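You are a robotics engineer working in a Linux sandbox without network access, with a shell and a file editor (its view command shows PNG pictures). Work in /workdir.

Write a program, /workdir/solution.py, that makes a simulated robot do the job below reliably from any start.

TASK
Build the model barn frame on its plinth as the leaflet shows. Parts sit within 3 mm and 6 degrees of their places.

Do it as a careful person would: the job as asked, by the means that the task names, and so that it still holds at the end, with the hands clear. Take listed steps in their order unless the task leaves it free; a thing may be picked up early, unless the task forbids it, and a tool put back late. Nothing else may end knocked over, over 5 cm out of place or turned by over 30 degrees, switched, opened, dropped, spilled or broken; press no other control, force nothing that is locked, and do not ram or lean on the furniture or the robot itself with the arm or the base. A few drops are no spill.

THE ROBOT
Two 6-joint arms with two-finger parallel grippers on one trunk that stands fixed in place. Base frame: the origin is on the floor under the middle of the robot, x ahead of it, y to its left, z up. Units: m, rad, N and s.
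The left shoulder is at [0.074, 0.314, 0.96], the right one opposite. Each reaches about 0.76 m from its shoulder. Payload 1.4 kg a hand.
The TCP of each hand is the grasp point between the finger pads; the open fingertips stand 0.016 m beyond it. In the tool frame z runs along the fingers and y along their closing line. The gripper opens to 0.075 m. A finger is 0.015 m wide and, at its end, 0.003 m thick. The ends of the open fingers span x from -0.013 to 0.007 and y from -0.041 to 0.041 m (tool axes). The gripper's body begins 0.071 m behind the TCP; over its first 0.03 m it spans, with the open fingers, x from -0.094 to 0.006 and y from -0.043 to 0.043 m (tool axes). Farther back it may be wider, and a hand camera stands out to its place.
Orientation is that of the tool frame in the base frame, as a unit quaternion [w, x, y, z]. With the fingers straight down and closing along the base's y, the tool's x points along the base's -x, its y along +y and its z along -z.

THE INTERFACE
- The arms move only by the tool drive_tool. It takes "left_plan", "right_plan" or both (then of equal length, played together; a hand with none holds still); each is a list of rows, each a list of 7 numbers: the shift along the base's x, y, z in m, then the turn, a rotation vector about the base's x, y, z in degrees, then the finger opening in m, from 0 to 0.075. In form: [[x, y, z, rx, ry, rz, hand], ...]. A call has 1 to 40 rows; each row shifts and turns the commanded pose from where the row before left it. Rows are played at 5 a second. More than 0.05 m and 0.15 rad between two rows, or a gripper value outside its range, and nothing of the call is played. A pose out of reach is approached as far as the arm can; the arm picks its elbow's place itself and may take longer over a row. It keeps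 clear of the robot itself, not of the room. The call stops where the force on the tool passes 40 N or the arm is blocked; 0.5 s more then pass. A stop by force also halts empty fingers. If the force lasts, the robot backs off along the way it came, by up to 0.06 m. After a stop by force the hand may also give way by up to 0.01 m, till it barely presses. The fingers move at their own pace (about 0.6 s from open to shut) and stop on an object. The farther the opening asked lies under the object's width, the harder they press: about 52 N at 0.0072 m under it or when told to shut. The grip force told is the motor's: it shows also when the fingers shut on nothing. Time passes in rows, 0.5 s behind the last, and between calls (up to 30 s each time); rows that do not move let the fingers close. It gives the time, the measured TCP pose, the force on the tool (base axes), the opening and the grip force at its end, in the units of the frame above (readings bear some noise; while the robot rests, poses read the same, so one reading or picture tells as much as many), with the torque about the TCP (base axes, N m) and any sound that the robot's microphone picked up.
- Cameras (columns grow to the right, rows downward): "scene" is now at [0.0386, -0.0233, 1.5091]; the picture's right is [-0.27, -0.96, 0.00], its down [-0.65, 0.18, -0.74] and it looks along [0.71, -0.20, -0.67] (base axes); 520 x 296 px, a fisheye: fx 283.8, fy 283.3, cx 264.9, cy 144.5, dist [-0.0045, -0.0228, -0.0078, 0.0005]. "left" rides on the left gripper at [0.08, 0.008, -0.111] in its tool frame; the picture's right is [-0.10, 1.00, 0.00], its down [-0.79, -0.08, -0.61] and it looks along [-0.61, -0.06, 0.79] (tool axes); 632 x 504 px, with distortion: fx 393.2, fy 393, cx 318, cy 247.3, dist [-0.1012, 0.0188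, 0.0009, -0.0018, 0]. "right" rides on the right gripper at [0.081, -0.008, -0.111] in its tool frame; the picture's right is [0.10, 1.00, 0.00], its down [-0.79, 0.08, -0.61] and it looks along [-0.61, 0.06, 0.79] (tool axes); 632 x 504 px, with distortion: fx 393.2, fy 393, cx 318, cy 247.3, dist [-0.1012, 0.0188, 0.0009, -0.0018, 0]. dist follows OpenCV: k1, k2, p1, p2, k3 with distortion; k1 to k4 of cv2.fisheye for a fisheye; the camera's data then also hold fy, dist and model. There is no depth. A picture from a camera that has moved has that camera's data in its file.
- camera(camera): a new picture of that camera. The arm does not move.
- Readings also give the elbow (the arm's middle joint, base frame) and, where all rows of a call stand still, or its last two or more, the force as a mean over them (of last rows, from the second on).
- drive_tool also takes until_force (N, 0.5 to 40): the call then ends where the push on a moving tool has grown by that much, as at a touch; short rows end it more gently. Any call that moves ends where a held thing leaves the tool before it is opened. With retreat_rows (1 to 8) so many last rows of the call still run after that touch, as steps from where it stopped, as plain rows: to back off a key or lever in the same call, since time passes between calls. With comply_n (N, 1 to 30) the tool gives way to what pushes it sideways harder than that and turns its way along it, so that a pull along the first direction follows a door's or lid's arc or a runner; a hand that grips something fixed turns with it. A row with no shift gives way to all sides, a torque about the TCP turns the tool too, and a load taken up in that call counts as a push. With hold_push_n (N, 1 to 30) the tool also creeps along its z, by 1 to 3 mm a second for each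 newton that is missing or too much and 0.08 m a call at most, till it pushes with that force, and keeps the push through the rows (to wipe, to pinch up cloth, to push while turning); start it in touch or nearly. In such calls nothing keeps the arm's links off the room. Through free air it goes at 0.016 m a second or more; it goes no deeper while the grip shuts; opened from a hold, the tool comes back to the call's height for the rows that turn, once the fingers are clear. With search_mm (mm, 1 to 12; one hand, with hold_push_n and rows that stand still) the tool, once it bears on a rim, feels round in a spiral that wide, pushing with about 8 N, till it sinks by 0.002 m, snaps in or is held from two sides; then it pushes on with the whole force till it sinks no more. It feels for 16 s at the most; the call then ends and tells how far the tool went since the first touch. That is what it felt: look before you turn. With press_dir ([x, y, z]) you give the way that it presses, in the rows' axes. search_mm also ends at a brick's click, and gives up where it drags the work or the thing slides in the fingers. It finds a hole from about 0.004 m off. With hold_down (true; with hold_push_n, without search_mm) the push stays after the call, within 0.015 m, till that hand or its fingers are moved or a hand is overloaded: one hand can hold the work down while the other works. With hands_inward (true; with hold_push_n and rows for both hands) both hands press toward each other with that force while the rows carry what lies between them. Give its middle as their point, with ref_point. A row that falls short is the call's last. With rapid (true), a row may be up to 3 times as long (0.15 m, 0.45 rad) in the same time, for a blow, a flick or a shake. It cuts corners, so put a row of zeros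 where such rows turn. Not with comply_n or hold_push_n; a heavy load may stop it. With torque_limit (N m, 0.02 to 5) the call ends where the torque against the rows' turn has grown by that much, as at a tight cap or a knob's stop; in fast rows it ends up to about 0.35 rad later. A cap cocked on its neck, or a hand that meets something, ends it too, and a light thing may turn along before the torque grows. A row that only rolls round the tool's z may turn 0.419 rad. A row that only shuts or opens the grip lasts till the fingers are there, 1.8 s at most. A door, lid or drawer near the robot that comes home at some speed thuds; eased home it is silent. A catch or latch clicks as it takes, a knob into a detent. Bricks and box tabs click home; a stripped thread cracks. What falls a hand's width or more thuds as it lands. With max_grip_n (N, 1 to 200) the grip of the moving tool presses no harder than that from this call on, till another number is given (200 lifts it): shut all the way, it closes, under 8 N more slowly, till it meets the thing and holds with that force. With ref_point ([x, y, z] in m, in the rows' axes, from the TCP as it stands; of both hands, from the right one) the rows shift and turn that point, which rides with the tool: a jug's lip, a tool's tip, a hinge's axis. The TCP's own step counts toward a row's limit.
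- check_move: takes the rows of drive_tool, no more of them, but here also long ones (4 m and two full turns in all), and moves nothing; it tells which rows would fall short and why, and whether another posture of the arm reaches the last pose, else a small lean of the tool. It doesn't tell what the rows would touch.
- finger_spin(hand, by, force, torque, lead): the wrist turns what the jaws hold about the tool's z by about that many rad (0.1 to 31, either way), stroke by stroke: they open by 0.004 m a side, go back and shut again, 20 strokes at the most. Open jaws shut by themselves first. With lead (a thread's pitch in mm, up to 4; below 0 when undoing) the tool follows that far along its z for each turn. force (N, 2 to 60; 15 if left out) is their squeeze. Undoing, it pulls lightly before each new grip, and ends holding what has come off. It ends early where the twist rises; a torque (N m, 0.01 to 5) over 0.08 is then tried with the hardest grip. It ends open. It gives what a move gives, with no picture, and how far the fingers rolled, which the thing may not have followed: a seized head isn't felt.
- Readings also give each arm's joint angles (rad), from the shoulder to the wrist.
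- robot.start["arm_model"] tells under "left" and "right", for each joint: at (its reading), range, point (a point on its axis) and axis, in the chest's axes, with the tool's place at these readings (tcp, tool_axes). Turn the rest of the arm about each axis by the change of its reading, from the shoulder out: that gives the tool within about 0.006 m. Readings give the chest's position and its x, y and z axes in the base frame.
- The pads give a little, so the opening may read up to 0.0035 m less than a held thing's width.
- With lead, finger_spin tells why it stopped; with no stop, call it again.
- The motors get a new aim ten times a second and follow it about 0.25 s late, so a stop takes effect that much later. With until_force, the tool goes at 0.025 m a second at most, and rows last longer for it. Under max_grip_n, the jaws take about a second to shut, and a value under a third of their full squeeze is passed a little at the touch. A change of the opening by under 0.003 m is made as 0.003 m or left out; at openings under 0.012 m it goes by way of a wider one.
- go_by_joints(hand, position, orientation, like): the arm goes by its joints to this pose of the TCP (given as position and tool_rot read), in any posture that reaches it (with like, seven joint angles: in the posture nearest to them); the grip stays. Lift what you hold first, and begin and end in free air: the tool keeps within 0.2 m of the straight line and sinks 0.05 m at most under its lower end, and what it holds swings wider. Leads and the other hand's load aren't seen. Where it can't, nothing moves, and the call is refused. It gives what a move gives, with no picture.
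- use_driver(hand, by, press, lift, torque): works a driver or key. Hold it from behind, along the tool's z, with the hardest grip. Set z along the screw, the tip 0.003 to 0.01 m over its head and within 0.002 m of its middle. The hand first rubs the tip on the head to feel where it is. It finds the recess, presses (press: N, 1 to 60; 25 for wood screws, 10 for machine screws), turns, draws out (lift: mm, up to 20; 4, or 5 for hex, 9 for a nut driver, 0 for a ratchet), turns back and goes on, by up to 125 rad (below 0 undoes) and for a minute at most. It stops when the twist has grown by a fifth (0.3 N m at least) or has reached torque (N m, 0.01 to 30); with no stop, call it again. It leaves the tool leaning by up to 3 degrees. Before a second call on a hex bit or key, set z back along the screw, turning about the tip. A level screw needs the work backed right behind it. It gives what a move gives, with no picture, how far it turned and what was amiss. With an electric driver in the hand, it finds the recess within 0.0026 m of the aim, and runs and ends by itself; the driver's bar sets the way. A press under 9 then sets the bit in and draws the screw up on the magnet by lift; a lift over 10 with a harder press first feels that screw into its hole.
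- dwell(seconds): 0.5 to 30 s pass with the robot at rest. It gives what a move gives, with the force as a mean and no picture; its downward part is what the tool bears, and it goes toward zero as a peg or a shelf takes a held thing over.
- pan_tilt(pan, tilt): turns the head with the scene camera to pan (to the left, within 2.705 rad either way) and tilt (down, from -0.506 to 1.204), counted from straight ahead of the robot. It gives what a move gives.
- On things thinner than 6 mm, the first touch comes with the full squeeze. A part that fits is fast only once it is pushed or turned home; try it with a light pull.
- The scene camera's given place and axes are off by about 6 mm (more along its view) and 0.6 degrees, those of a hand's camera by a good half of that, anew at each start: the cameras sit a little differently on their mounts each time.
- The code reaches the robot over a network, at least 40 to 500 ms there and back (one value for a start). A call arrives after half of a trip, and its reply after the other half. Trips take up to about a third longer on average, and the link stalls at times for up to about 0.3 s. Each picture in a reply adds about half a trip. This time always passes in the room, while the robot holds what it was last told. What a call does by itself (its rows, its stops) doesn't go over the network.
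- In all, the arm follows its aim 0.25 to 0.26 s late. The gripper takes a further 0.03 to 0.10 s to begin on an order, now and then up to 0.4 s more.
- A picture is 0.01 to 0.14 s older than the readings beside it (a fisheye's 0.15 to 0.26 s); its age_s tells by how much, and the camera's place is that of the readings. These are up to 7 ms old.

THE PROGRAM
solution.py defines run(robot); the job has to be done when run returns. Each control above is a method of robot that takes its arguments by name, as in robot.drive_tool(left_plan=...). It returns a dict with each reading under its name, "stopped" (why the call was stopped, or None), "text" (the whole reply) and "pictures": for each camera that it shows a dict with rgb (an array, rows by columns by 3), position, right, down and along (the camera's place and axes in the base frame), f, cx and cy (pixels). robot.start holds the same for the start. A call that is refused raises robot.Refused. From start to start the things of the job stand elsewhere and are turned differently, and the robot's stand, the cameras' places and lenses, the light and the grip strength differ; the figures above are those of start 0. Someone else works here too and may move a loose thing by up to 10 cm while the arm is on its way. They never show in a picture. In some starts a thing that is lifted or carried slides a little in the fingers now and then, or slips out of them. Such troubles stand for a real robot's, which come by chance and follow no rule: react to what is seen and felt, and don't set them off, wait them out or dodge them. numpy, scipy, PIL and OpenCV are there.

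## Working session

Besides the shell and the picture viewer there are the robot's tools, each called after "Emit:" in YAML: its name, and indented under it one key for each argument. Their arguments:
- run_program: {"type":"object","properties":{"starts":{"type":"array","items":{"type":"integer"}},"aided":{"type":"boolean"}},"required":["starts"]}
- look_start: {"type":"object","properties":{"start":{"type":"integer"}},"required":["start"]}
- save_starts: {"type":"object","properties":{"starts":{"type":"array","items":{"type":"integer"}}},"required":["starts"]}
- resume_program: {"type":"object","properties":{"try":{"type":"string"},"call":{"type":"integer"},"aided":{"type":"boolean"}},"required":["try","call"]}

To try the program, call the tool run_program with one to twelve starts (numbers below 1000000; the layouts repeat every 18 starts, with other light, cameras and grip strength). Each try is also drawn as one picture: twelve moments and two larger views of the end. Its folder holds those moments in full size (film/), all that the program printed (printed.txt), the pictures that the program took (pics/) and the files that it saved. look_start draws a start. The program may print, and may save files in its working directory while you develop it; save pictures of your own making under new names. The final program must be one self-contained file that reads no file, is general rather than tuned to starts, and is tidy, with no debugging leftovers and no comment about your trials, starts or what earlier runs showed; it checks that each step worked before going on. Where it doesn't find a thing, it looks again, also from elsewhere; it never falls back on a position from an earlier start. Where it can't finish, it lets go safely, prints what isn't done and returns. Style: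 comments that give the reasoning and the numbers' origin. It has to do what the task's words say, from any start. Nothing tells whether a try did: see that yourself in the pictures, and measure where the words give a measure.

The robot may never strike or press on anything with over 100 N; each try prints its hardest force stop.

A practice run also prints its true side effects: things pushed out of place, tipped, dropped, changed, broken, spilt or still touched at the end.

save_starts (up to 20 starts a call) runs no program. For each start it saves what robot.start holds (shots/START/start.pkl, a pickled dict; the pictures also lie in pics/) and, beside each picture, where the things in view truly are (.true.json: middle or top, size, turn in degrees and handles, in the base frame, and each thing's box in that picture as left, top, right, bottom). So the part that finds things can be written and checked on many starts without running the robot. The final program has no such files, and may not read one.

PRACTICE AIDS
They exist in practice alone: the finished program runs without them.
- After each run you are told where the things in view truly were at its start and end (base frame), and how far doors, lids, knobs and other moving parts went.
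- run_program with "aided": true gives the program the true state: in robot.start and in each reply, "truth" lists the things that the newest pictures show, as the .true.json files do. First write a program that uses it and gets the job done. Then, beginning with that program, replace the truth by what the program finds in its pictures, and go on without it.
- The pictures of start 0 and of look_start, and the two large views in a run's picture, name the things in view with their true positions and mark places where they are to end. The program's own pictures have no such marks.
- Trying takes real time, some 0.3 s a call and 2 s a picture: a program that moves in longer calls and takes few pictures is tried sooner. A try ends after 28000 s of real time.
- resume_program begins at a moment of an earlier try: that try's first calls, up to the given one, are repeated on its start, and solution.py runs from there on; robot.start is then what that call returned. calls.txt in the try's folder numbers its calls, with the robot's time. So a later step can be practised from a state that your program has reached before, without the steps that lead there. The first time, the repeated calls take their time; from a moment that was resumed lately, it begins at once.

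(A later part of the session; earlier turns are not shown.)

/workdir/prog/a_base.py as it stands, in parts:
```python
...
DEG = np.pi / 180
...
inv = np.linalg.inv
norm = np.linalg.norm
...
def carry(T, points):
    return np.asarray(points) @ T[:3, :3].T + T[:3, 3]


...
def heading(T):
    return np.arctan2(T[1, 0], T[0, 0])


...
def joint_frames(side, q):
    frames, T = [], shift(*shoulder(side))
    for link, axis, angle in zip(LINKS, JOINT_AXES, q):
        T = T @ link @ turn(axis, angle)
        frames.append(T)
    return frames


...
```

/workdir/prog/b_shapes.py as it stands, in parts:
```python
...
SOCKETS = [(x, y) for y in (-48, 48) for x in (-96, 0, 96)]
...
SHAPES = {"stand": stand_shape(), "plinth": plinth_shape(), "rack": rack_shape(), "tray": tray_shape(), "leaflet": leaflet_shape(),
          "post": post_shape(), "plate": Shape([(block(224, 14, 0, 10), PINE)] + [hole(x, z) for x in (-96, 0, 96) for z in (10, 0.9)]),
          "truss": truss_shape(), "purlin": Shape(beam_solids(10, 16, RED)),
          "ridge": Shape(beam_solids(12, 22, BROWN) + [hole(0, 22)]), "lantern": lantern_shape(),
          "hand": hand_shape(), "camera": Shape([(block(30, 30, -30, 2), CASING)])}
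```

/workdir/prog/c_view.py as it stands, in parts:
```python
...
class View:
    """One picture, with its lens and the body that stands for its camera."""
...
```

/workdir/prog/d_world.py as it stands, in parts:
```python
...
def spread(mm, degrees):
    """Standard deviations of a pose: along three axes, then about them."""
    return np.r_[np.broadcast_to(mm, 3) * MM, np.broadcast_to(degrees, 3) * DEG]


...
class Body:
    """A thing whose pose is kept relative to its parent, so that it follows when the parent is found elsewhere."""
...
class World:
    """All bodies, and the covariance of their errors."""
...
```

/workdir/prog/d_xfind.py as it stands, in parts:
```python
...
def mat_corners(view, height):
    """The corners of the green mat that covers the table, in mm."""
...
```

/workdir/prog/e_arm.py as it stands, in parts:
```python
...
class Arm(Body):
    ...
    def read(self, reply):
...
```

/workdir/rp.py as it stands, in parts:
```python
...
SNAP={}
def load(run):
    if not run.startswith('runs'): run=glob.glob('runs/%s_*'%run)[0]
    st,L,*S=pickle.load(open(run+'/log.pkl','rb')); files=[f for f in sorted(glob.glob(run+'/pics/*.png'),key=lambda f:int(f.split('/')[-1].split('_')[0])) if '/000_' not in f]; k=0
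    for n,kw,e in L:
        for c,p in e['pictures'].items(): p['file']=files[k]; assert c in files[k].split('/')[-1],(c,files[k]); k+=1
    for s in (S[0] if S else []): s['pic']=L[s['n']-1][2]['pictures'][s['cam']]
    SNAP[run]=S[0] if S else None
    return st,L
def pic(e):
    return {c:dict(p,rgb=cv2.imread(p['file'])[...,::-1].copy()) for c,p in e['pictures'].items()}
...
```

```bash
cd /workdir; head -40 runs/019_start3/log.txt; echo; grep -n -A45 'LEG lantern' runs/019_start13/log.txt | head -90 | cut -c1-220
```

```text
adopt leaflet True [711.3 -16.  740. ] yaw -5 up [ 0. -0.  1.] (1.0s)
adopt leaflet True [711.3 -16.  740. ] yaw -5 up [ 0. -0.  1.] (0.0s)
guess tray [ 517.4 -279.9  740. ] yaw -3 up [ 0. -0.  1.] (0.6s)
guess plinth [550.6   7.2 740. ] yaw 102 up [-0.  0.  1.] (0.6s)
guess rack [545.3 263.8 740. ] yaw -4 up [ 0. -0.  1.] (0.6s)
guess purlin [ 525.2 -256.3  757. ] yaw -1 up [ 0. -0.  1.] (0.6s)
guess purlin [ 520.7 -296.1  757. ] yaw -1 up [ 0. -0.  1.] (0.5s)
guess ridge [ 521.1 -335.5  757. ] yaw 179 up [-0.  0.  1.] (0.6s)
guess plate [ 523.1 -212.3  757. ] yaw -0 up [ 0. -0.  1.] (0.6s)
guess plate [ 528.1 -169.2  757. ] yaw -1 up [ 0. -0.  1.] (0.6s)
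  6 l  inspe d[  7.7 -16.3   8.3] low 
  9 r  inspe d[-2.4 -8.1 -0.3] low tray:534/0.20 purl:213/0.39
 11 r  inspe d[ 0.9 -2.  -0.8] low 
 13 r  inspe d[-0.2  0.5  0.7] low tray:513/0.22 purl:194/0.34
 15 r  inspe d[0.6 1.  1.9] low tray:474/0.35
verified purlin [ 539.7 -301.1  756.4] yaw 0 up [ 0. -0.  1.] (1.8s)
 19 r  inspe d[-0.4 -1.   0.8] low tray:459/0.25 purl:283/0.30
guess lantern [ 565.8 -412.5  748.4] yaw -18 up [ 0. -0.  1.] (1.1s)
adopt lantern True [ 565.9 -413.3  750.4] yaw -7 up [ 0. -0.  1.] (0.6s)
 21 r  inspe d[-0.5  0.1 -1.4] low tray:357/0.27 purl:239/0.27
verified lantern [ 566.2 -413.4  748.7] yaw 83 up [-0.  0.  1.] (4.2s)
 23 r  inspe d[-0.3 -0.6 -0.2] low tray:486/0.21 purl:178/0.41
 25 r  inspe d[0.3 0.5 0.7] low tray:454/0.36
guess tray [ 538.5 -283.2  740.2] yaw -1 up [ 0. -0.  1.] (0.6s)
 29 r  inspe d[-0.3 -0.6 -0.4] low 
guess tray [ 539.4 -285.   740.2] yaw 0 up [ 0. -0.  1.] (1.1s)
adopt tray False [ 539.4 -285.   740.2] yaw 0 up [ 0. -0.  1.] (1.2s)
 31 r  inspe d[0.5 0.4 0.9] low 
guess tray [ 539.7 -285.4  740.2] yaw -1 up [ 0. -0.  1.] (1.5s)
adopt tray False [ 539.7 -285.4  740.2] yaw -1 up [ 0. -0.  1.] (1.1s)
 33 r  inspe d[-0.   0.2 -0.3] low 
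guess tray [ 536.6 -285.8  740.2] yaw -1 up [ 0. -0.  1.] (1.8s)
adopt tray False [ 536.6 -285.8  740.2] yaw -1 up [ 0. -0.  1.] (1.0s)
 35 r  inspe d[-0.  -0.1 -0.5] low 
guess tray [ 538.5 -286.3  740.2] yaw -2 up [ 0. -0.  1.] (2.4s)
adopt tray False [ 538.5 -286.3  740.2] yaw -2 up [ 0. -0.  1.] (1.1s)
 37 r  inspe d[ 0.  -0.4  1.5] low 
guess tray [ 538.1 -286.   740.1] yaw -1 up [ 0. -0.  1.] (2.7s)
adopt tray False [ 538.1 -286.   740.1] yaw -1 up [ 0. -0.  1.] (1.0s)
 39 r  inspe d[ 0.7  2.5 -0. ] low 

189:LEG lantern right cost 25.8 pitch 120 open 16/16 to [ 402.4 -434.5  752.3] yaw -21 up [0.  1.  0.1] STOP (0.5s)
190-432 r  reach d[ 0.6  0.1 -1.3] err[-0.6 -0.5 65.5][ 0.1  0.1 -0. ] lantern:177/0.75 low 
191-435 r  reach d[-0.6 -0.1 -0.1] err[ 4.2  1.1 25.3][ 0.4 -0.4  0.3] lantern:179/0.75 low 
192-438 r  reach d[ 0.3  0.6 -0.3] err[-1.4 -0.  26.3][ 0.1 -0.  -0.1] lantern:178/0.74 low 
193-440 r  reach d[-0.7  0.  -0.2] err[0.8 0.1 0.8][ 0.3  0.  -0.1] lantern:179/0.73 low 
194-443 r  pick  d[0.2 0.1 0. ] slip[-0.6  0.3  0. ][ 0.5  0.4 -0.2] lantern:178/0.71 low 
195-445 r  put   d[ 0.9 -0.5  0.3] err[ 0.2 -2.2 44.4][ 0.3  0.1 -0.3] slip[-0.   0.   0.1][-0.   0.1 -0. ] lantern:178/0.70 low 
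196-448 r  put   d[ 0.1 -0.   0. ] err[ 0.4 -1.2 14.4][-0.2 -0.2  0. ] slip[-0.  0.  0.][ 0.1  0.  -0. ] lantern:178/0.73 low 
197-450 rP put   d[-0.5 -0.5 -0.4] err[-1.  -0.5 -0.3][-0.1  0.1  0.2] roof[ 0.2 -0.2 -0. ] slip[ 0.   0.  -0.1][0.1 0.  0. ] lantern:178/0.73 low 
198-453 r  put   d[ 0.4  0.2 -0.3] SET[-1.1 -0.4  0.3][-0.1  0.   0.5] lantern:177/0.75 low 
199:LEG lantern right cost 13.6 pitch 45 open 16/16 to [335.2  53.6 932.1] yaw -90 up [-0.  0.  1.]  (0.0s)
200-456 r  reach d[1.  3.6 2.4] err[12.  44.8 95.8][0.4 1.1 6.8] lantern:173/0.76 low 
201-!at 457 Setback: the right arm stopped: stopped in row 2 (right hand): the arm was blocked (forearm on something outside); the commanded pose is now the measured one
202:LEG lantern right cost 19.6 pitch 45 open 16/16 to [335.3  53.6 932.1] yaw -90 up [-0.  0.  1.]  (0.3s)
203-!at 459 Setback: the right arm stopped: stopped in row 4 (right hand): the arm was blocked (forearm on something outside); the commanded pose is now the measured one
204:LEG lantern right cost 23.9 pitch 90 open 16/16 to [ 382.6 -389.7  752.3] yaw -35 up [0.  1.  0.1] STOP (0.3s)
205-462 r  reach d[-0.1 -1.  -0. ] err[ 3.9 -4.3 70.1][-1.6 -0.3 -0.8] lantern:216/0.74 low 
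206-465 r  reach d[-0.2 -0.6 -0. ] err[-1.6 -0.5 24.3][ 0.3  0.1 -0. ] lantern:225/0.78 low 
207-467 r  reach d[-0.4 -0.1 -0.1] err[ 0.1 -1.4  1.2][ 0.  -0.3 -0. ] lantern:229/0.75 low 
208-470 r  pick  d[ 0.5 -0.8  0.3] slip[-0.3  0.2  0.1][-0.2  0.1 -0.2] lantern:202/0.77 low 
209-472 r  put   d[ 0.6 -0.4  0.5] err[ 1.   1.8 48.2][-0.  -0.4  0.2] slip[-0.  0.  0.][-0.  0. -0.] lantern:202/0.76 low 
210-475 r  put   d[-1.4 -0.4 -0.7] err[-1.   0.4 14.1][-0.2  0.1  0. ] slip[ 0. -0.  0.][0. 0. 0.] lantern:202/0.74 low 
211-477 rP put   d[ 0.4 -0.2  0.6] err[ 0.6 -0.2  0.2][-0.1  0.1 -0. ] roof[ 0.2 -0.2 -0. ] slip[ 0.1 -0.  -0.1][ 0.  -0.1  0.1] lantern:203/0.77 low 
212-480 r  put   d[ 0.6 -0.1  0.1] SET[ 0.6 -0.1  0. ][ 0.2 -0.2 -0. ] lantern:222/0.76 low 
213:LEG lantern right cost 13.5 pitch 45 open 16/16 to [335.3  53.6 932.1] yaw -90 up [-0.  0.  1.]  (0.3s)
214-482 r  reach d[-0.2 -1.   0. ] err[-0.4 -0.3 60.5][-0.1  0.1 -0.2] lantern:180/0.74 low 
215-485 r  reach d[-0.2  0.7 -0. ] err[-1.5  1.2 20. ][0.5 0.4 0.1] lantern:181/0.72 low 
216-487 r  reach d[-0.2  0.2  0.1] err[-0.9 -0.4 -0.9][ 0.2  0.  -0.1] lantern:179/0.74 low 
217-490 r  pick  d[ 0.2 -0.2  0.2] slip[ 0.  -0.8 -0.5][ 1.   0.2 -0.9] lantern:179/0.72 low 
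218-493 r  put   d[-2.6  2.5  0.2] err[-1.2  6.1 50.2][ 1.1 -0.4  0.7] slip[ 0. -0. -0.][ 0.1 -0.  -0. ] lantern:179/0.71 low 
219-496 r  put   d[-0.4  0.8 -0.1] err[-0.8  1.9 17.8][ 0.4 -0.2 -0. ] slip[ 0. -0. -0.][0.1 0.  0. ] lantern:179/0.71 low 
220-499 r  put   d[-1.2  1.  -0.1] err[-0.8  0.2 17.5][0.5 0.1 0.2] slip[ 0. -0. -0.][0. 0. 0.] lantern:178/0.71 low 
221-501 rP put   d[-0.6  0.5 -0.1] err[-0.4  0.3  0.4][ 0.3 -0.6 -0.2] roof[ 1.3 -2.8  0.1] slip[ 0.1 -0.  -0.1][ 0.1  0.2 -0. ] lantern:180/0.72 low 
222-504 r  put   d[-1.1  1.2 -0.2] SET[0.4 0.1 0.1][ 0.6  0.1 -0.1] lantern:227/0.81 low 
223-506 r  inspe d[ 0.7 -0.1  0.7] purlin@-0.0(3) purlin@0.6(16) ridge@-0.0(24) low 
224-509 l  inspe d[0.9 0.5 0.4] purlin@-0.0(11) purlin@0.7(7) ridge@0.0(20) low 
225-The frame is built.
```

```bash
cd /workdir; cat ov.py; cat rp.py; python3 ov.py runs/019_start3 -c 2 9 13 19 23
```

```text
# ov.py run [-c cols] [-z x0,y0,x1,y1] [-r] n1 n2 ... : overlays of snapshots
exec(open('rp.py').read())
TABLE=Shape([(box((200,780),(-600,700),(-20,0)),MAT)],.02)
FING={(s,c):finger_shape(s,c) for s in (1,-1) for c in (True,False)}
def snap_bodies(s):
    w=World(); cam=Body(w,'camera',None,s['eye'],spread(0,0)); v=View(dict(s['pic'],rgb=cv2.imread(s['pic']['file'])[...,::-1].copy()),cam)
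    B=[]; O=[]; k=0; side=1 if s['cam']=='left' else -1
    for kind,T,par,_ in s['things']:
        sh=TABLE if kind=='table' else SHAPES.get(kind)
        if kind=='finger':
            sg=(1,-1)[k%2]; sd=side if k<2 else -side; k+=1; sh=FING[sg,sg==sd]
        (O if kind in('table','hand','leaflet') or k>2 else B).append(Body(w,kind,None,T,spread(0,0),sh))
    return w,v,B,O
if __name__=='__main__' and len(sys.argv)>2:
    a=sys.argv[1:]; run_=a.pop(0); st,L=load(run_); S={s['n']:s for s in list(SNAP.values())[0]}; cols=3; crop=None; raw=False; ims=[]
    while a:
        x=a.pop(0)
        if x=='-c': cols=int(a.pop(0))
        elif x=='-z': crop=list(map(int,a.pop(0).split(',')))
        elif x=='-r': raw=not raw
        else:
            w,v,B,O=snap_bodies(S[int(x)]); im=draw(v,None if raw else Edges(v,B,O),3 if crop else 2,crop=crop); cv2.putText(im,x,(5,30),0,1,(255,0,255),2); ims.append(im)
    sheet(ims,cols,width=1600)
# replay: exec(open('rp.py').read()); job=replay('runs/011_start1',stop=N)
import os,io,contextlib
os.environ['REPLAY']='1'
exec(open('dv.py').read())
exec(open('prog/z_dev.py').read())
class Done(BaseException): pass
SNAP={}
def load(run):
    if not run.startswith('runs'): run=glob.glob('runs/%s_*'%run)[0]
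    st,L,*S=pickle.load(open(run+'/log.pkl','rb')); files=[f for f in sorted(glob.glob(run+'/pics/*.png'),key=lambda f:int(f.split('/')[-1].split('_')[0])) if '/000_' not in f]; k=0
    for n,kw,e in L:
        for c,p in e['pictures'].items(): p['file']=files[k]; assert c in files[k].split('/')[-1],(c,files[k]); k+=1
    for s in (S[0] if S else []): s['pic']=L[s['n']-1][2]['pictures'][s['cam']]
    SNAP[run]=S[0] if S else None
    return st,L
def pic(e):
    return {c:dict(p,rgb=cv2.imread(p['file'])[...,::-1].copy()) for c,p in e['pictures'].items()}
class Replay:
    class Refused(Exception): pass
    def __init__(s,run,stop): s.start,s.L=load(run); s.i=0; s.stop=stop or len(s.L)
    def __getattr__(s,name):
        def call(**kw):
            if s.i>=s.stop: raise Done()
            n,k,e=s.L[s.i]
            if n!=name or set(k)!=set(kw): print('DIVERGED at',s.i+1,n,name); raise Done()
            s.i+=1; return dict(e,pictures=pic(e))
        return call
def replay(run_,stop=None,tail=600):
    try: run(Replay(run_,stop))
    except Done: pass
    print(LAST['text'][-tail:]); return JOB[0]
```

View /workdir/tmp/a.png

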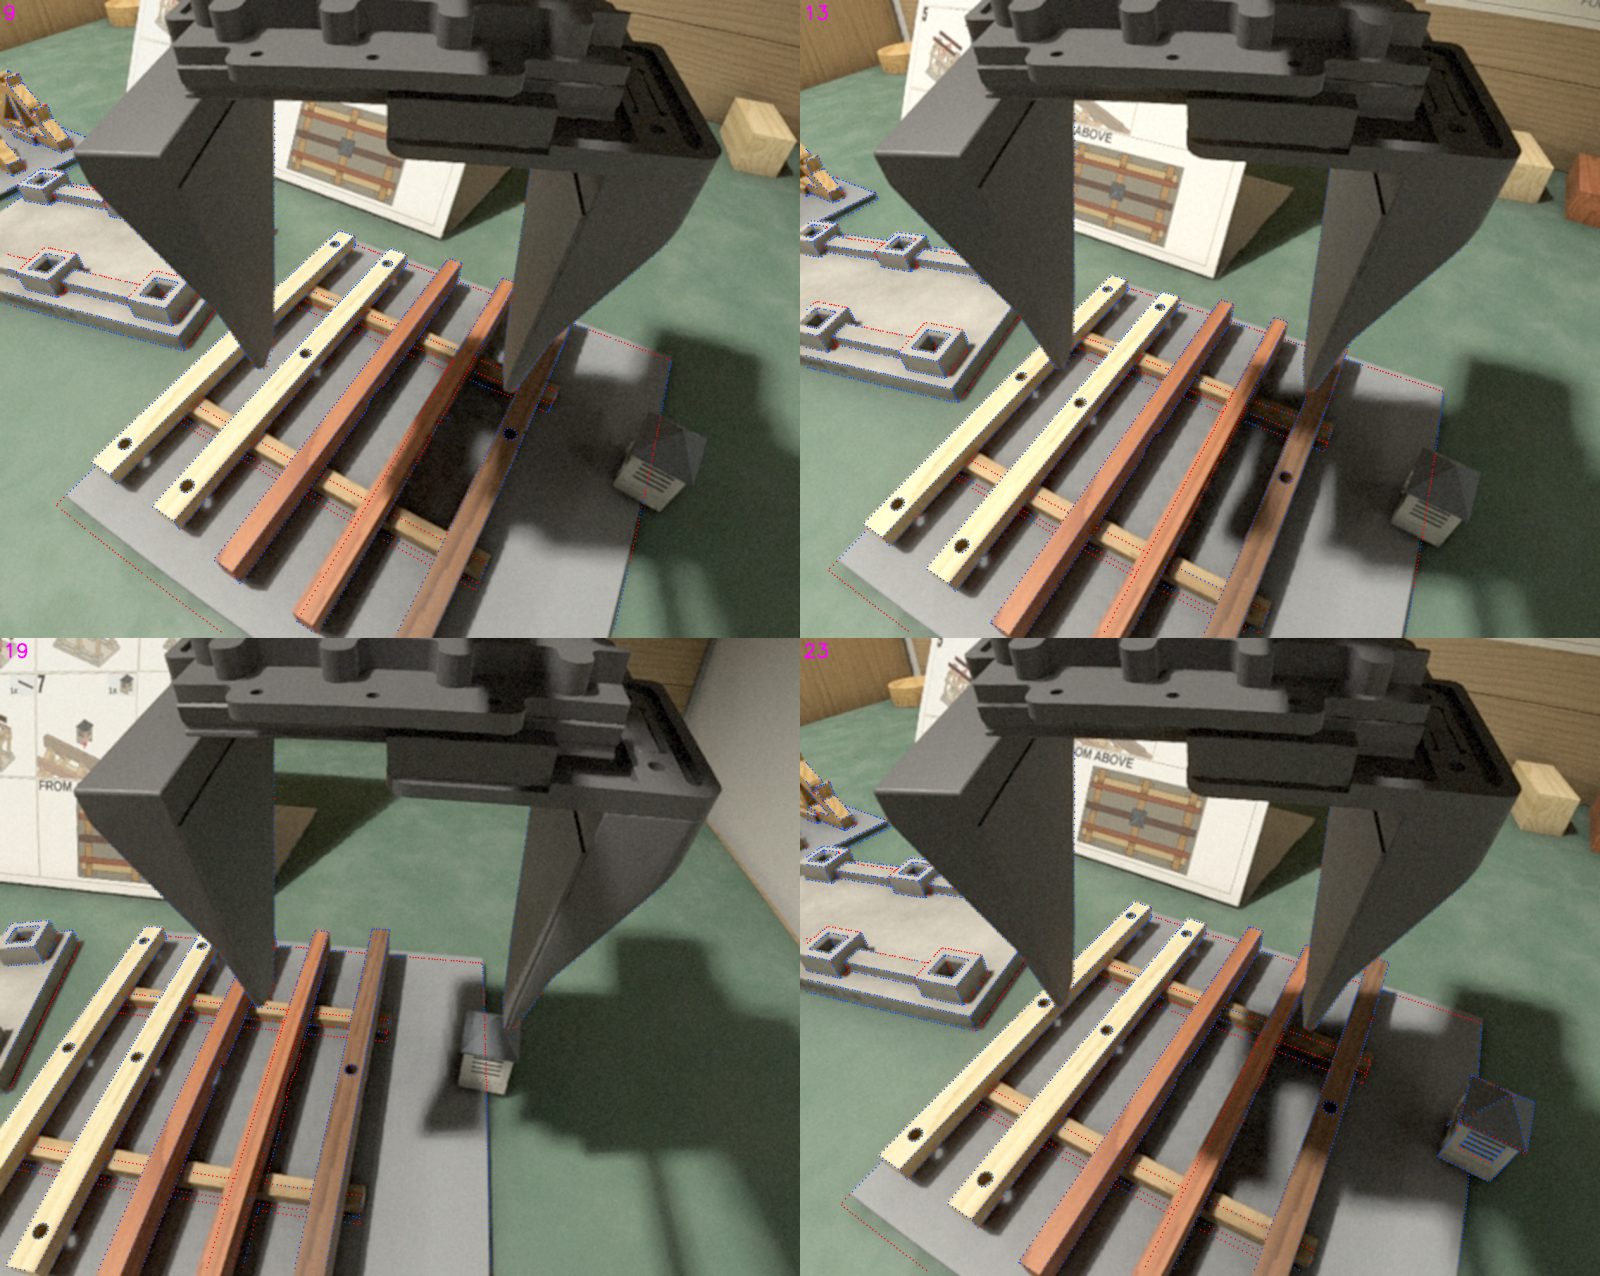

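```bash
cd /workdir; grep '^ *[0-9]' runs/019_start29/log.txt | tail -14 | cut -c1-230; cat > y1.py <<'E'
exec(open('rp.py').read())
st,L=load(sys.argv[1]); S=list(SNAP.values())[0]
for s in S[int(sys.argv[2]):]:
    P=[T for k,T,p,_ in s['things'] if k=='plinth'][0]; o=[]
    for k,T,p,f in s['things']:
        if k=='post' and p=='plinth':
            M=inv(P)@T; c=carry(M,SHAPES['post'].middle)*1e3; seat=min(SOCKETS,key=lambda q:norm(q-c[:2])); o.append('%s%.0f'%(c-[*seat,71.5],(heading(M)/DEG+45)%90-45))
    print(s['n'],*o)
E
python3 y1.py runs/019_start29 -30
```

```text
372 rP put   d[-0.1  0.1  0.6] err[0.3 0.4 0. ][ 0.2 -0.1 -0. ] roof[-0. -0.  0.] slip[ 0.1 -0.   0.1][ 0.3 -0.  -0. ] purlin:104/0.77 low 
375 r  put   d[ 0.4 -0.2  0. ] SET[ 0.5 -0.2 -0. ][ 0.  -0.1  0. ] purlin:145/0.74 low 
378 l  inspe d[1.2 1.2 0.6] purlin@0.5(19) purlin@0.9(9) low 
381 r  reach d[-0.1 -1.1 -0.1] err[-1.1  1.6 59.2][0.  0.4 0.2] ridge:147/0.82 low 
384 r  reach d[-0.4  0.2 -0.1] err[-1.2  1.  20.3][-0.1  0.4 -0.2] ridge:161/0.79 low 
386 r  reach d[-0.3 -0.1 -0.4] err[ 0.8 -0.   1.5][-0.1 -0.2 -0.1] ridge:164/0.78 low 
389 r  pick  d[0.4 0.4 0.2] slip[ 0.6  0.1 -0.2][0.  0.1 0.1] ridge:120/0.82 low 
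391 r  put   d[ 0.7 -0.7 -0.5] err[-0.8 -0.6 44.7][-0.3  0.2  0.5] slip[-0.   0.   0.1][0. 0. 0.] ridge:113/0.74 low 
394 r  put   d[ 0.   0.2 -0.2] err[ 1.1  0.9 16.4][ 0.2 -0.1 -0.2] slip[-0.  -0.   0.1][ 0. -0.  0.] ridge:114/0.72 low 
397 r  put   d[-0.1  0.  -0. ] err[-0.3 -0.1 14.2][-0.3  0.1  0.1] slip[-0.  -0.   0.1][ 0. -0.  0.] ridge:114/0.73 low 
399 rP put   d[ 0.2 -0.2  0.5] err[ 0.1 -0.7  0.4][ 0.3 -0.3  0.2] roof[ 0.2 -0.1  0. ] slip[0.  0.  0.3][ 0.1 -0.1  0.1] ridge:116/0.73 low 
402 r  put   d[-0.6  0.2 -0.3] SET[-0.5 -0.1 -0.1][-0.  -0.2  0.3] ridge:137/0.78 low 
404 r  inspe d[-1.3  0.9  1.6] purlin@0.5(0) purlin@0.7(27) ridge@-0.2(37) low 
407 l  inspe d[0.9 0.8 0.9] purlin@0.5(16) purlin@0.7(8) ridge@-0.1(35) low 
331 [0.  0.1 0.2]0 [-0.2 -0.2  0.2]-0 [-0.  -0.1  0.3]-0 [0.1 0.1 0.2]-0 [ 0.2 -0.1  0.4]0 [0.2 0.1 0.3]0
333 [0.  0.1 0.2]0 [-0.2 -0.2  0.2]-0 [-0.  -0.1  0.2]-0 [0.1 0.1 0.2]-0 [ 0.2 -0.1  0.3]0 [0.2 0.1 0.2]0
336 [0.  0.1 0.2]0 [-0.2 -0.2  0.2]-0 [-0.  -0.1  0.2]-0 [0.1 0.1 0.2]-0 [ 0.2 -0.1  0.3]0 [0.2 0.1 0.2]0
339 [0.  0.1 0.2]0 [-0.2 -0.2  0.2]-0 [-0.  -0.1  0.2]-0 [0.1 0.1 0.2]-0 [ 0.2 -0.1  0.3]0 [0.2 0.1 0.2]0
341 [0.  0.1 0.2]0 [-0.2 -0.2  0.2]-0 [-0.  -0.1  0.2]-0 [0.1 0.1 0.2]-0 [ 0.2 -0.1  0.3]0 [0.1 0.4 0.2]0
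344 [0.  0.1 0.2]0 [-0.2 -0.2  0.2]-0 [-0.  -0.1  0.2]-0 [0.1 0.1 0.2]-0 [ 0.2 -0.1  0.3]0 [0.2 0.1 0.2]0
346 [0.  0.1 0.2]0 [-0.2 -0.2  0.2]-0 [-0.  -0.1  0.3]-0 [0.1 0.1 0.2]-0 [ 0.2 -0.1  0.3]0 [0.2 0.1 0.2]0
348 [0.  0.1 0.2]0 [-0.2 -0.2  0.2]-0 [-0.  -0.1  0.3]-0 [0.1 0.1 0.2]-0 [ 0.2 -0.1  0.3]0 [0.2 0.1 0.2]0
351 [0.  0.1 0.2]0 [-0.2 -0.2  0.2]-0 [-0.  -0.1  0.3]-0 [0.1 0.1 0.2]-0 [ 0.2 -0.1  0.3]0 [0.2 0.1 0.2]0
353 [0.  0.1 0.2]0 [-0.2 -0.2  0.2]-0 [-0.  -0.1  0.3]-0 [0.1 0.1 0.2]-0 [ 0.2 -0.1  0.3]0 [0.2 0.1 0.2]0
357 [0.  0.1 0.2]0 [-0.2 -0.2  0.2]-0 [-0.  -0.1  0.3]-0 [0.1 0.1 0.2]-0 [ 0.2 -0.1  0.3]0 [0.2 0.1 0.2]0
359 [0.  0.1 0.2]0 [-0.2 -0.2  0.2]-0 [-0.1 -0.1  0.3]-0 [0.1 0.1 0.2]-0 [ 0.2 -0.1  0.3]0 [0.2 0.1 0.2]0
362 [0.  0.1 0.2]0 [-0.2 -0.2  0.2]-0 [-0.  -0.1  0.3]-0 [0.1 0.1 0.2]-0 [ 0.2 -0.1  0.3]0 [0.2 0.1 0.2]0
364 [0.  0.1 0.2]0 [-0.2 -0.2  0.2]-0 [-0.1 -0.1  0.3]-0 [0.1 0.1 0.2]-0 [3.9 0.7 1. ]0 [0.2 0.1 0.2]0
367 [0.  0.1 0.2]0 [-0.2 -0.2  0.2]-0 [-0.  -0.1  0.3]-0 [0.1 0.1 0.2]-0 [3.9 0.7 1.3]-0 [0.2 0.1 0.2]0
370 [0.  0.1 0.2]0 [-0.2 -0.2  0.2]-0 [-0.  -0.1  0.3]-0 [0.1 0.1 0.2]-0 [3.9 0.7 1.5]-0 [0.2 0.1 0.2]0
372 [0.  0.1 0.2]0 [-0.2 -0.2  0.2]-0 [-0.4  0.4  0.3]-0 [0.1 0.1 0.2]-0 [4.7 0.6 1.9]-0 [0.2 0.1 0.2]0
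375 [0.  0.1 0.2]0 [-0.2 -0.2  0.2]-0 [-0.1 -0.1  0.3]-0 [0.1 0.1 0.2]-0 [3.7 0.8 1.6]-0 [0.2 0.1 0.2]0
378 [0.  0.1 0.2]0 [-0.2 -0.2  0.2]-0 [-0.  -0.1  0.3]-0 [0.1 0.1 0.2]-0 [3.7 0.8 1.6]-0 [0.2 0.1 0.2]0
381 [0.  0.1 0.2]0 [-0.2 -0.2  0.2]-0 [-0.  -0.1  0.3]-0 [0.1 0.1 0.2]-0 [3.7 0.8 1.6]-0 [0.2 0.1 0.2]0
384 [0.  0.1 0.2]0 [-0.2 -0.2  0.2]-0 [-0.  -0.1  0.3]-0 [0.1 0.1 0.2]-0 [3.7 0.8 1.6]-0 [0.2 0.1 0.2]0
386 [0.  0.1 0.2]0 [-0.2 -0.2  0.2]-0 [-0.  -0.1  0.3]-0 [0.1 0.1 0.2]-0 [3.7 0.8 1.6]-0 [0.2 0.1 0.2]0
389 [0.  0.1 0.2]0 [-0.2 -0.2  0.2]-0 [-0.  -0.1  0.3]-0 [0.1 0.1 0.2]-0 [3.7 0.8 1.6]-0 [0.2 0.1 0.2]0
391 [0.  0.1 0.2]0 [-0.2 -0.2  0.2]-0 [-0.  -0.1  0.3]-0 [0.1 0.1 0.2]-0 [ 5.8 -0.  -0.6]-0 [0.2 0.1 0.2]0
394 [0.  0.1 0.2]0 [-0.2 -0.2  0.2]-0 [-0.  -0.1  0.3]-0 [0.1 0.1 0.2]-0 [ 6.2 -0.3 -1.4]-0 [0.2 0.1 0.2]0
397 [0.  0.1 0.2]0 [-0.2 -0.2  0.2]-0 [-0.  -0.1  0.3]-0 [0.1 0.1 0.2]-0 [ 6.6 -0.4 -2.1]-0 [0.2 0.1 0.2]1
399 [0.  0.1 0.2]0 [-0.2 -0.2  0.2]-0 [-0.  -0.1  0.3]-0 [0.1 0.1 0.2]-0 [ 6.8 -0.8 -2.1]-0 [0.3 0.  0.2]1
402 [0.  0.1 0.2]0 [-0.2 -0.2  0.2]-0 [-0.  -0.1  0.3]-0 [0.1 0.1 0.2]-0 [ 6.6 -0.5 -2.4]-0 [0.2 0.1 0.2]1
404 [0.  0.1 0.2]0 [-0.2 -0.2  0.2]-0 [-0.  -0.1  0.3]-0 [0.1 0.1 0.2]-0 [ 6.2 -0.4 -2.8]-0 [0.2 0.1 0.2]1
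407 [0.  0.1 0.2]0 [-0.2 -0.2  0.2]-0 [-0.  -0.1  0.3]-0 [0.1 0.1 0.2]-0 [ 6.2 -0.4 -2.8]-0 [0.2 0.1 0.2]1
```

```bash
cd /workdir; python3 - <<'E'
import pickle,numpy as np
st,L,S=pickle.load(open('runs/019_start13/log.pkl','rb'))
for i in (454,455,456,458):
    n,kw,e=L[i]; print(i+1,n,len(kw.get('right_plan',[])),e['text'][:900] if i>455 else (e['right_position'],e['right_elbow'],e['right_joint angles'])); print()
E
ls runs/019_start13 runs/019_start13/film; sed -n '452,460p' runs/019_start13/calls.txt | cut -c1-200
```

```text
455 drive_tool 1 ([0.3976, -0.426, 0.8638], [0.2189, -0.44, 1.1423], [-0.723, 0.81, 0.0, 1.489, 1.258, 0.93, 0.981])

runs/019_start13:
calls.txt
film
film.png
log.pkl
log.txt
pics
printed.txt
solution.py

runs/019_start13/film:
00_0s.png
01_43s.png
02_83s.png
03_130s.png
04_203s.png
05_286s.png
06_356s.png
07_499s.png
08_696s.png
09_861s.png
10_1010s.png
11_1146s.png
452 1010.5 s drive_tool
453 1010.7 s camera
454 1019.8 s drive_tool
455 1020.6 s drive_tool
456 1020.8 s camera
457 1022.2 s drive_tool
458 1025.2 s drive_tool
459 1027.0 s drive_tool
460 1030.1 s drive_toolTraceback (most recent call last):
  File "<stdin>", line 4, in <module>
KeyError: 'right_position'
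```

```bash
cd /workdir; python3 - <<'E'
import pickle,numpy as np
st,L,S=pickle.load(open('runs/019_start13/log.pkl','rb'))
for i in (453,454,456,457,458):
    n,kw,e=L[i]; print(i+1,n,len(kw.get('right_plan',[])),e['text'][:700] if i in(456,458) else (e['right_position'],e['right_elbow'],e['right_joint angles'])); print(e['right_position'],e['right_tool_rot'],e['right_joint angles'])
print(np.round(L[456][1]['right_plan'],3))
E
python3 ov.py runs/019_start13 -c 2 -r 456 453
```

```text
454 drive_tool 40 ([0.3976, -0.426, 0.8642], [0.2189, -0.44, 1.1423], [-0.723, 0.81, 0.0, 1.487, 1.262, 0.93, 0.981])
[0.3976, -0.426, 0.8642] [-0.235, 0.741, 0.563, 0.28] [-0.723, 0.81, 0.0, 1.487, 1.262, 0.93, 0.981]
455 drive_tool 1 ([0.3976, -0.426, 0.8638], [0.2189, -0.44, 1.1423], [-0.723, 0.81, 0.0, 1.489, 1.258, 0.93, 0.981])
[0.3976, -0.426, 0.8638] [-0.235, 0.741, 0.563, 0.28] [-0.723, 0.81, 0.0, 1.489, 1.258, 0.93, 0.981]
457 drive_tool 9 time_s: 1022.2
left_position: [0.2645, 0.4598, 0.9571]
left_tool_rot: [0.017, -0.009, 1.0, -0.018]
left_force: [0.0, 0.5, 0.3]
left_torque: [-0.03, 0.0, 0.01]
left_grip_width: 0.0748
left_gripper_force: 0.0
left_joint angles: [-0.602, 0.087, 0.0, 1.82, 1.227, 1.522, -0.583]
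left_elbow: [0.096, 0.3242, 1.2228]
right_position: [0.3974, -0.422, 0.861]
right_tool_rot: [-0.238, 0.739, 0.565, 0.278]
right_force: [-1.9, 2.9, 0.0]
right_torque: [-0.06, -0.02, -0.03]
right_grip_width: 0.046
right_gripper_force: 0.1
right_joint angles: [-0.714, 0.813, 0.0, 1.497, 1.251, 0.93, 0.981]
right_elbow: [0.2201, -0.439, 1.141]
right joints allow a turn about the tool's z of: [1.047, -3.142]
the right forearm 
[0.3974, -0.422, 0.861] [-0.238, 0.739, 0.565, 0.278] [-0.714, 0.813, 0.0, 1.497, 1.251, 0.93, 0.981]
458 drive_tool 12 ([0.3984, -0.4215, 0.9018], [0.211, -0.4299, 1.1539], [-0.71, 0.745, 0.0, 1.442, 1.374, 0.93, 0.983])
[0.3984, -0.4215, 0.9018] [-0.238, 0.739, 0.566, 0.278] [-0.71, 0.745, 0.0, 1.442, 1.374, 0.93, 0.983]
459 drive_tool 7 time_s: 1027.0
left_position: [0.2647, 0.4596, 0.9571]
left_tool_rot: [0.017, -0.009, 1.0, -0.018]
left_force: [0.8, -0.2, -0.3]
left_torque: [0.01, 0.01, 0.0]
left_grip_width: 0.0748
left_gripper_force: 0.0
left_joint angles: [-0.602, 0.087, 0.0, 1.82, 1.227, 1.522, -0.583]
left_elbow: [0.096, 0.3242, 1.2228]
right_position: [0.3984, -0.4217, 0.8948]
right_tool_rot: [-0.24, 0.739, 0.564, 0.279]
right_force: [-0.4, 2.0, 0.2]
right_torque: [0.04, 0.04, 0.0]
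right_grip_width: 0.046
right_gripper_force: 0.1
right_joint angles: [-0.712, 0.759, 0.0, 1.45, 1.356, 0.929, 0.983]
right_elbow: [0.213, -0.432, 1.1509]
right joints allow a turn about the tool's z of: [1.047, -3.142]
the right forearm le
[0.3984, -0.4217, 0.8948] [-0.24, 0.739, 0.564, 0.279] [-0.712, 0.759, 0.0, 1.45, 1.356, 0.929, 0.983]
[[ 1.300e-02  3.700e-02  1.800e-02 -1.098e+00  2.136e+00  7.046e+00
   4.600e-02]
 [-2.000e-03 -6.000e-03 -1.100e-02 -6.200e-02  1.820e-01 -1.003e+00
   4.600e-02]
 [-2.000e-03 -6.000e-03 -1.100e-02 -5.900e-02  1.830e-01 -1.003e+00
   4.600e-02]
 [-3.000e-03 -6.000e-03 -1.100e-02 -5.600e-02  1.840e-01 -1.003e+00
   4.600e-02]
 [-3.000e-03 -5.000e-03 -1.100e-02 -5.300e-02  1.850e-01 -1.003e+00
   4.600e-02]
 [-3.000e-03 -5.000e-03 -1.100e-02 -5.000e-02  1.860e-01 -1.003e+00
   4.600e-02]
 [-4.000e-03 -5.000e-03 -1.100e-02 -4.700e-02  1.860e-01 -1.003e+00
   4.600e-02]
 [ 0.000e+00  0.000e+00  0.000e+00  0.000e+00  0.000e+00  0.000e+00
   4.600e-02]
 [ 0.000e+00  0.000e+00  0.000e+00  0.000e+00  0.000e+00  0.000e+00
   4.600e-02]]
```

View /workdir/runs/019_start13/film/10_1010s.png

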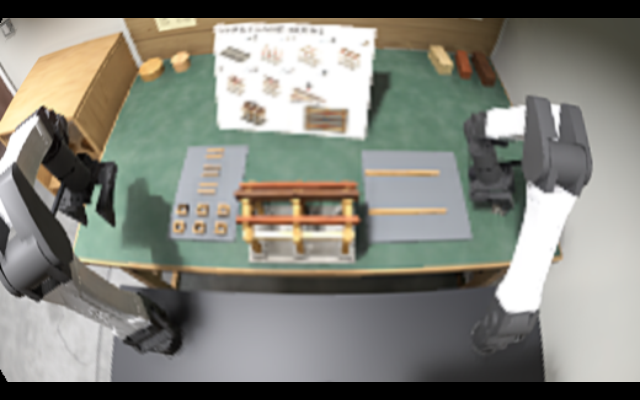

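```bash
cd /workdir; python3 - <<'E'
import pickle,numpy as np,glob,re
st,L,S=pickle.load(open('runs/019_start13/log.pkl','rb'))
for i in (454,456,457,458): print(i+1,L[i][2]['text'].split('right joints allow')[1][40:400]); print({k:v for k,v in L[i][2].items() if k not in('text','truth','pictures') and not k.startswith(('left_','right_','chest'))})
exec(open('dv.py').read())
def mot(a,s): return np.array([s*a[0],a[1],a[3],a[4],s*(a[5]-np.pi/2),s*a[6]])
for i in (454,456,458):
    q=mot(L[i][2]['right_joint angles'],1); print(np.round([T[:3,3] for T in joint_frames(-1,q)],3).tolist())
# any other such notes in all runs?
import collections
C=collections.Counter()
for f in sorted(glob.glob('runs/01[5-9]*/log.pkl')):
    L=pickle.load(open(f,'rb'))[1]
    for i,(n,kw,e) in enumerate(L):
        for k in e:
            if not k.startswith(('left_','right_','chest')) and k not in('text','truth','pictures','time_s','stopped'): C[k]+=1
        for l in e['text'].split('\n'):
            if ':' not in l or 'lean' in l or 'touch' in l: C[f[5:18]+re.sub(r'[-\d.]+','#',l)[:90]]+=1
print(C)
E
```

```text
455 3.142]
the right forearm leant on something, up to 29 N
chest position: [-0.0005, 0.0009, 0.9599]
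chest axes: [[1.0, 0.0, 0.0002], [0.0, 1.0, -0.0011], [-0.0002, 0.0011, 1.0]]
head pan, tilt: [0.0, 1.051]
{'stopped': None, 'time_s': 1020.6, "right joints allow a turn about the tool's z of": [1.047, -3.142], 'the right forearm leant on something, up to 29 N': '', 'head pan, tilt': [0.0, 1.051]}
457 3.142]
the right forearm leant on something, up to 34 N
chest position: [-0.0001, -0.0001, 0.96]
chest axes: [[1.0, 0.0, 0.0], [0.0, 1.0, 0.0], [0.0, 0.0, 1.0]]
head pan, tilt: [0.0, 1.051]
stops so far: 1
stopped in row 2 (right hand): the arm was blocked (forearm on something outside); the commanded pose is now the measured one
{'stopped': 'stopped in row 2 (right hand): the arm was blocked (forearm on something outside); the commanded pose is now the measured one', 'time_s': 1022.2, "right joints allow a turn about the tool's z of": [1.047, -3.142], 'the right forearm leant on something, up to 34 N': '', 'head pan, tilt': [0.0, 1.051], 'stops so far': 1, 'stopped in row 2 (right hand)': 'the arm was blocked (forearm on something outside); the commanded pose is now the measured one'}
458 3.142]
chest position: [-0.0001, -0.0001, 0.96]
chest axes: [[1.0, 0.0, 0.0], [0.0, 1.0, 0.0], [0.0, 0.0, 1.0]]
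head pan, tilt: [0.0, 1.051]
stops so far: 1
{'stopped': None, 'time_s': 1025.2, "right joints allow a turn about the tool's z of": [1.047, -3.142], 'head pan, tilt': [0.0, 1.051], 'stops so far': 1}
459 3.142]
the right forearm leant on something, up to 20 N
chest position: [-0.0001, -0.0001, 0.96]
chest axes: [[1.0, -0.0003, 0.0], [0.0003, 1.0, -0.0001], [0.0, 0.0001, 1.0]]
head pan, tilt: [0.0, 1.051]
stops so far: 2
stopped in row 4 (right hand): the arm was blocked (forearm on something outside); the commanded pose is now the measured one
{'stopped': 'stopped in row 4 (right hand): the arm was blocked (forearm on something outside); the commanded pose is now the measured one', 'time_s': 1027.0, "right joints allow a turn about the tool's z of": [1.047, -3.142], 'the right forearm leant on something, up to 20 N': '', 'head pan, tilt': [0.0, 1.051], 'stops so far': 2, 'stopped in row 4 (right hand)': 'the arm was blocked (forearm on something outside); the commanded pose is now the measured one'}
[[0.06, -0.3, 0.96], [0.075, -0.313, 0.96], [0.218, -0.44, 1.142], [0.385, -0.587, 1.024], [0.363, -0.567, 0.956], [0.363, -0.567, 0.956]]
[[0.06, -0.3, 0.96], [0.075, -0.313, 0.96], [0.22, -0.439, 1.141], [0.387, -0.584, 1.021], [0.365, -0.564, 0.953], [0.365, -0.564, 0.953]]
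[[0.06, -0.3, 0.96], [0.075, -0.313, 0.96], [0.213, -0.432, 1.152], [0.389, -0.584, 1.054], [0.366, -0.564, 0.986], [0.366, -0.564, 0.986]]
Counter({'head pan, tilt': 7812, "left joints allow a turn about the tool's z of": 4565, 'taken': 4543, "right joints allow a turn about the tool's z of": 3221, '016_start5/lotaken': 504, '016_start0/lotaken': 469, '015_start2/lotaken': 348, '016_start9/lotaken': 235, '017_start5/lotaken': 197, '015_start16/ltaken': 195, '017_start7/lotaken': 193, '019_start13/ltaken': 188, '019_start12/ltaken': 186, '017_start6/lotaken': 183, '017_start33/ltaken': 178, '019_start3/lotaken': 171, '019_start23/ltaken': 170, '019_start10/ltaken': 167, '017_start15/ltaken': 165, '017_start17/ltaken': 165, '019_start7/lotaken': 163, '016_start1/lotaken': 161, '019_start8/lotaken': 161, 'stops so far': 160, '017_start25/ltaken': 160, '019_start29/ltaken': 151, '017_start11/ltaken': 21, '015_start0/lotaken': 6, '015_start5/lotaken': 6, '019_start13/lthe right forearm leant on something, up to # N': 5, '015_start16/lthe right forearm leant on something, up to # N': 4, 'the right forearm leant on something, up to 4 N': 4, 'right hand out of reach, approached as far as the arm can': 3, 'the right forearm leant on something, up to 7 N': 1, 'stopped in row 1 (left hand)': 1, 'stopped in row 8 (right hand)': 1, 'stopped in row 11 (right hand)': 1, 'the right forearm leant on something, up to 31 N': 1, 'the right forearm leant on something, up to 29 N': 1, 'the right forearm leant on something, up to 34 N': 1, 'stopped in row 2 (right hand)': 1, 'the right forearm leant on something, up to 20 N': 1, 'stopped in row 4 (right hand)': 1})
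```

```bash
cd /workdir; python3 - <<'E'
import pickle,numpy as np,glob,re
exec(open('dv.py').read())
def mot(a,s): return np.array([s*a[0],a[1],a[3],a[4],s*(a[5]-np.pi/2),s*a[6]])
for f in sorted(glob.glob('runs/01[1-9]*/log.pkl')):
    try: st,L=pickle.load(open(f,'rb'))[:2]
    except Exception as e: continue
    T=[t for t in st.get('truth',[]) if 'board' in t['name'] or 'rack' in t['name'] or 'tray' in t['name']]
    tr=[t for t in st.get('truth',[]) if t['name']=='roof truss']; pl=[t for t in st.get('truth',[]) if t['name']=='wall plate']
    lo=9;hi=-9
    for i,(n,kw,e) in enumerate(L):
        if 'right_joint angles' not in e: continue
        F=np.array([T[:3,3] for T in joint_frames(-1,mot(e['right_joint angles'],1))]); G=np.array([T[:3,3] for T in joint_frames(1,mot(e['left_joint angles'],-1))])
        if 'leant' in e['text']: print('   ',f[5:18],i+1,np.round(F[2:5],3).tolist(),[l for l in e['text'].split('\n') if 'leant' in l][0][-8:])
        else: lo=min(lo,F[3,1])
        hi=max(hi,G[3,1])
    print(f[5:18],'plate y %.3f'%pl[0]['centre'][1] if pl else '', 'j4 y range %.3f %.3f'%(lo,hi))
E
ls runs/019_start13/pics | head -5
```

```text
011_start1/lo plate y -0.168 j4 y range -0.467 0.469
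012_start0/lo plate y -0.069 j4 y range -0.468 0.467
012_start17/l plate y -0.062 j4 y range -0.467 0.468
012_start8/lo plate y -0.068 j4 y range -0.469 0.473
012_start9/lo plate y -0.164 j4 y range -0.469 0.469
013_start0/lo plate y -0.069 j4 y range -0.468 0.467
013_start1/lo plate y -0.168 j4 y range -0.467 0.468
013_start10/l plate y -0.164 j4 y range -0.470 0.467
013_start14/l plate y -0.064 j4 y range -0.468 0.471
013_start16/l plate y -0.011 j4 y range -0.466 0.513
013_start17/l plate y -0.062 j4 y range -0.467 0.467
013_start18/l plate y -0.069 j4 y range -0.467 0.467
013_start19/l plate y -0.168 j4 y range -0.467 0.469
013_start21/l plate y -0.164 j4 y range -0.468 0.467
013_start3/lo plate y -0.164 j4 y range -0.468 0.467
013_start4/lo plate y -0.015 j4 y range -0.471 0.518
013_start9/lo plate y -0.164 j4 y range -0.468 0.468
014_start11/l plate y -0.114 j4 y range -0.469 0.470
014_start12/l plate y -0.166 j4 y range -0.467 0.468
014_start13/l plate y -0.114 j4 y range -0.467 0.470
014_start15/l plate y -0.115 j4 y range -0.468 0.471
014_start2/lo plate y -0.066 j4 y range -0.467 0.467
014_start5/lo plate y -0.164 j4 y range -0.468 0.473
014_start6/lo plate y -0.214 j4 y range -0.499 0.467
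014_start7/lo plate y -0.167 j4 y range -0.468 0.467
014_start8/lo plate y -0.068 j4 y range -0.469 0.467
015_start0/lo plate y -0.069 j4 y range -0.468 0.501
    015_start16/l 21 [[0.099, -0.326, 1.223], [0.307, -0.466, 1.198], [0.305, -0.465, 1.124]] p to 7 N
    015_start16/l 488 [[0.096, -0.325, 1.223], [0.304, -0.466, 1.199], [0.302, -0.465, 1.126]] p to 4 N
    015_start16/l 529 [[0.097, -0.325, 1.223], [0.305, -0.466, 1.198], [0.304, -0.465, 1.124]] p to 4 N
    015_start16/l 531 [[0.097, -0.325, 1.223], [0.305, -0.466, 1.198], [0.303, -0.465, 1.124]] p to 4 N
015_start16/l plate y -0.011 j4 y range -0.467 0.520
015_start2/lo plate y -0.066 j4 y range -0.519 0.499
015_start5/lo plate y -0.164 j4 y range -0.468 0.469
016_start0/lo plate y -0.069 j4 y range -0.470 0.501
016_start1/lo plate y -0.168 j4 y range -0.467 0.467
016_start5/lo plate y -0.164 j4 y range -0.468 0.469
016_start9/lo plate y -0.164 j4 y range -0.468 0.470
017_start11/l plate y -0.114 j4 y range -0.468 0.468
017_start15/l plate y -0.115 j4 y range -0.533 0.488
017_start17/l plate y -0.062 j4 y range -0.471 0.467
017_start25/l plate y -0.167 j4 y range -0.580 0.468
017_start33/l plate y -0.115 j4 y range -0.535 0.551
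017_start5/lo plate y -0.164 j4 y range -0.592 0.472
017_start6/lo plate y -0.214 j4 y range -0.624 0.469
017_start7/lo plate y -0.167 j4 y range -0.577 0.469
019_start10/l plate y -0.164 j4 y range -0.480 0.469
019_start12/l plate y -0.166 j4 y range -0.469 0.471
    019_start13/l 454 [[0.218, -0.44, 1.142], [0.386, -0.587, 1.024], [0.363, -0.567, 0.957]]  to 31 N
    019_start13/l 455 [[0.218, -0.44, 1.142], [0.385, -0.587, 1.024], [0.363, -0.567, 0.956]]  to 29 N
    019_start13/l 457 [[0.22, -0.439, 1.141], [0.387, -0.584, 1.021], [0.365, -0.564, 0.953]]  to 34 N
    019_start13/l 459 [[0.213, -0.432, 1.152], [0.389, -0.584, 1.054], [0.366, -0.564, 0.986]]  to 20 N
    019_start13/l 460 [[0.205, -0.425, 1.161], [0.39, -0.583, 1.094], [0.367, -0.563, 1.027]] p to 4 N
019_start13/l plate y -0.114 j4 y range -0.583 0.472
019_start23/l plate y -0.164 j4 y range -0.591 0.471
019_start29/l plate y -0.114 j4 y range -0.471 0.484
019_start3/lo plate y -0.164 j4 y range -0.479 0.472
019_start7/lo plate y -0.167 j4 y range -0.575 0.469
019_start8/lo plate y -0.068 j4 y range -0.471 0.470
000_left.json
000_left.png
000_right.json
000_right.png
000_scene.json
```

```bash
cd /workdir; cat > y2.py <<'E'
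exec(open('rp.py').read())
for r in sys.argv[1:]:
    st,L=load(r); e=[e for n,kw,e in L if n=='camera' and 'scene' in e['pictures']][0]
    w=World(); cam=Body(w,'camera',None,np.eye(4),spread(0,0)); v=View(pic(e)['scene'],cam); cam.T=v.told_pose
    pl=[t for t in st['truth'] if t['name']=='wall plate'][0]['centre']
    print(r,pl[:2],np.round(mat_corners(v,.74)).tolist())
E
python3 y2.py runs/015_start16 runs/013_start4 runs/019_start{13,3,8,7,10,12,29,23} runs/017_start6; python3 - <<'E'
import cv2,glob,numpy as np
ims=[cv2.imread(sorted(f for f in glob.glob(r+'/pics/*scene.png') if '/000_' not in f)[0]) for r in ('/workdir/runs/015_start16','/workdir/runs/019_start13','/workdir/runs/017_start6','/workdir/runs/019_start3')]
cv2.imwrite('/workdir/tmp/a.png',cv2.resize(np.vstack([np.hstack(ims[:2]),np.hstack(ims[2:])]),None,fx=1.5,fy=1.5))
E
```

```text
runs/015_start16 [0.422, -0.011] [[252.0, 828.0], [254.0, -509.0], [1051.0, -508.0], [1049.0, 829.0]]
runs/013_start4 [0.446, -0.015] [[253.0, 796.0], [268.0, -538.0], [1066.0, -529.0], [1050.0, 806.0]]
runs/019_start13 [0.44, -0.114] [[258.0, 705.0], [268.0, -629.0], [1057.0, -623.0], [1047.0, 711.0]]
runs/019_start3 [0.54, -0.164] [[322.0, -662.0], [1095.0, -684.0], [1132.0, 635.0], [359.0, 657.0]]
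runs/019_start8 [0.41, -0.068] [[251.0, 772.0], [262.0, -577.0], [1065.0, -570.0], [1054.0, 779.0]]
runs/019_start7 [0.547, -0.167] [[342.0, 652.0], [342.0, -661.0], [1116.0, -661.0], [1116.0, 652.0]]
runs/019_start10 [0.54, -0.164] [[339.0, 631.0], [361.0, -667.0], [1127.0, -654.0], [1105.0, 644.0]]
runs/019_start12 [0.484, -0.166] [[303.0, 657.0], [315.0, -663.0], [1100.0, -656.0], [1088.0, 664.0]]
runs/019_start29 [0.44, -0.114] [[247.0, -618.0], [1039.0, -621.0], [1044.0, 725.0], [252.0, 728.0]]
runs/019_start23 [0.49, -0.164] [[307.0, -677.0], [1116.0, -685.0], [1128.0, 667.0], [320.0, 675.0]]
runs/017_start6 [0.54, -0.214] [[353.0, 612.0], [355.0, -738.0], [1146.0, -737.0], [1144.0, 613.0]]
```

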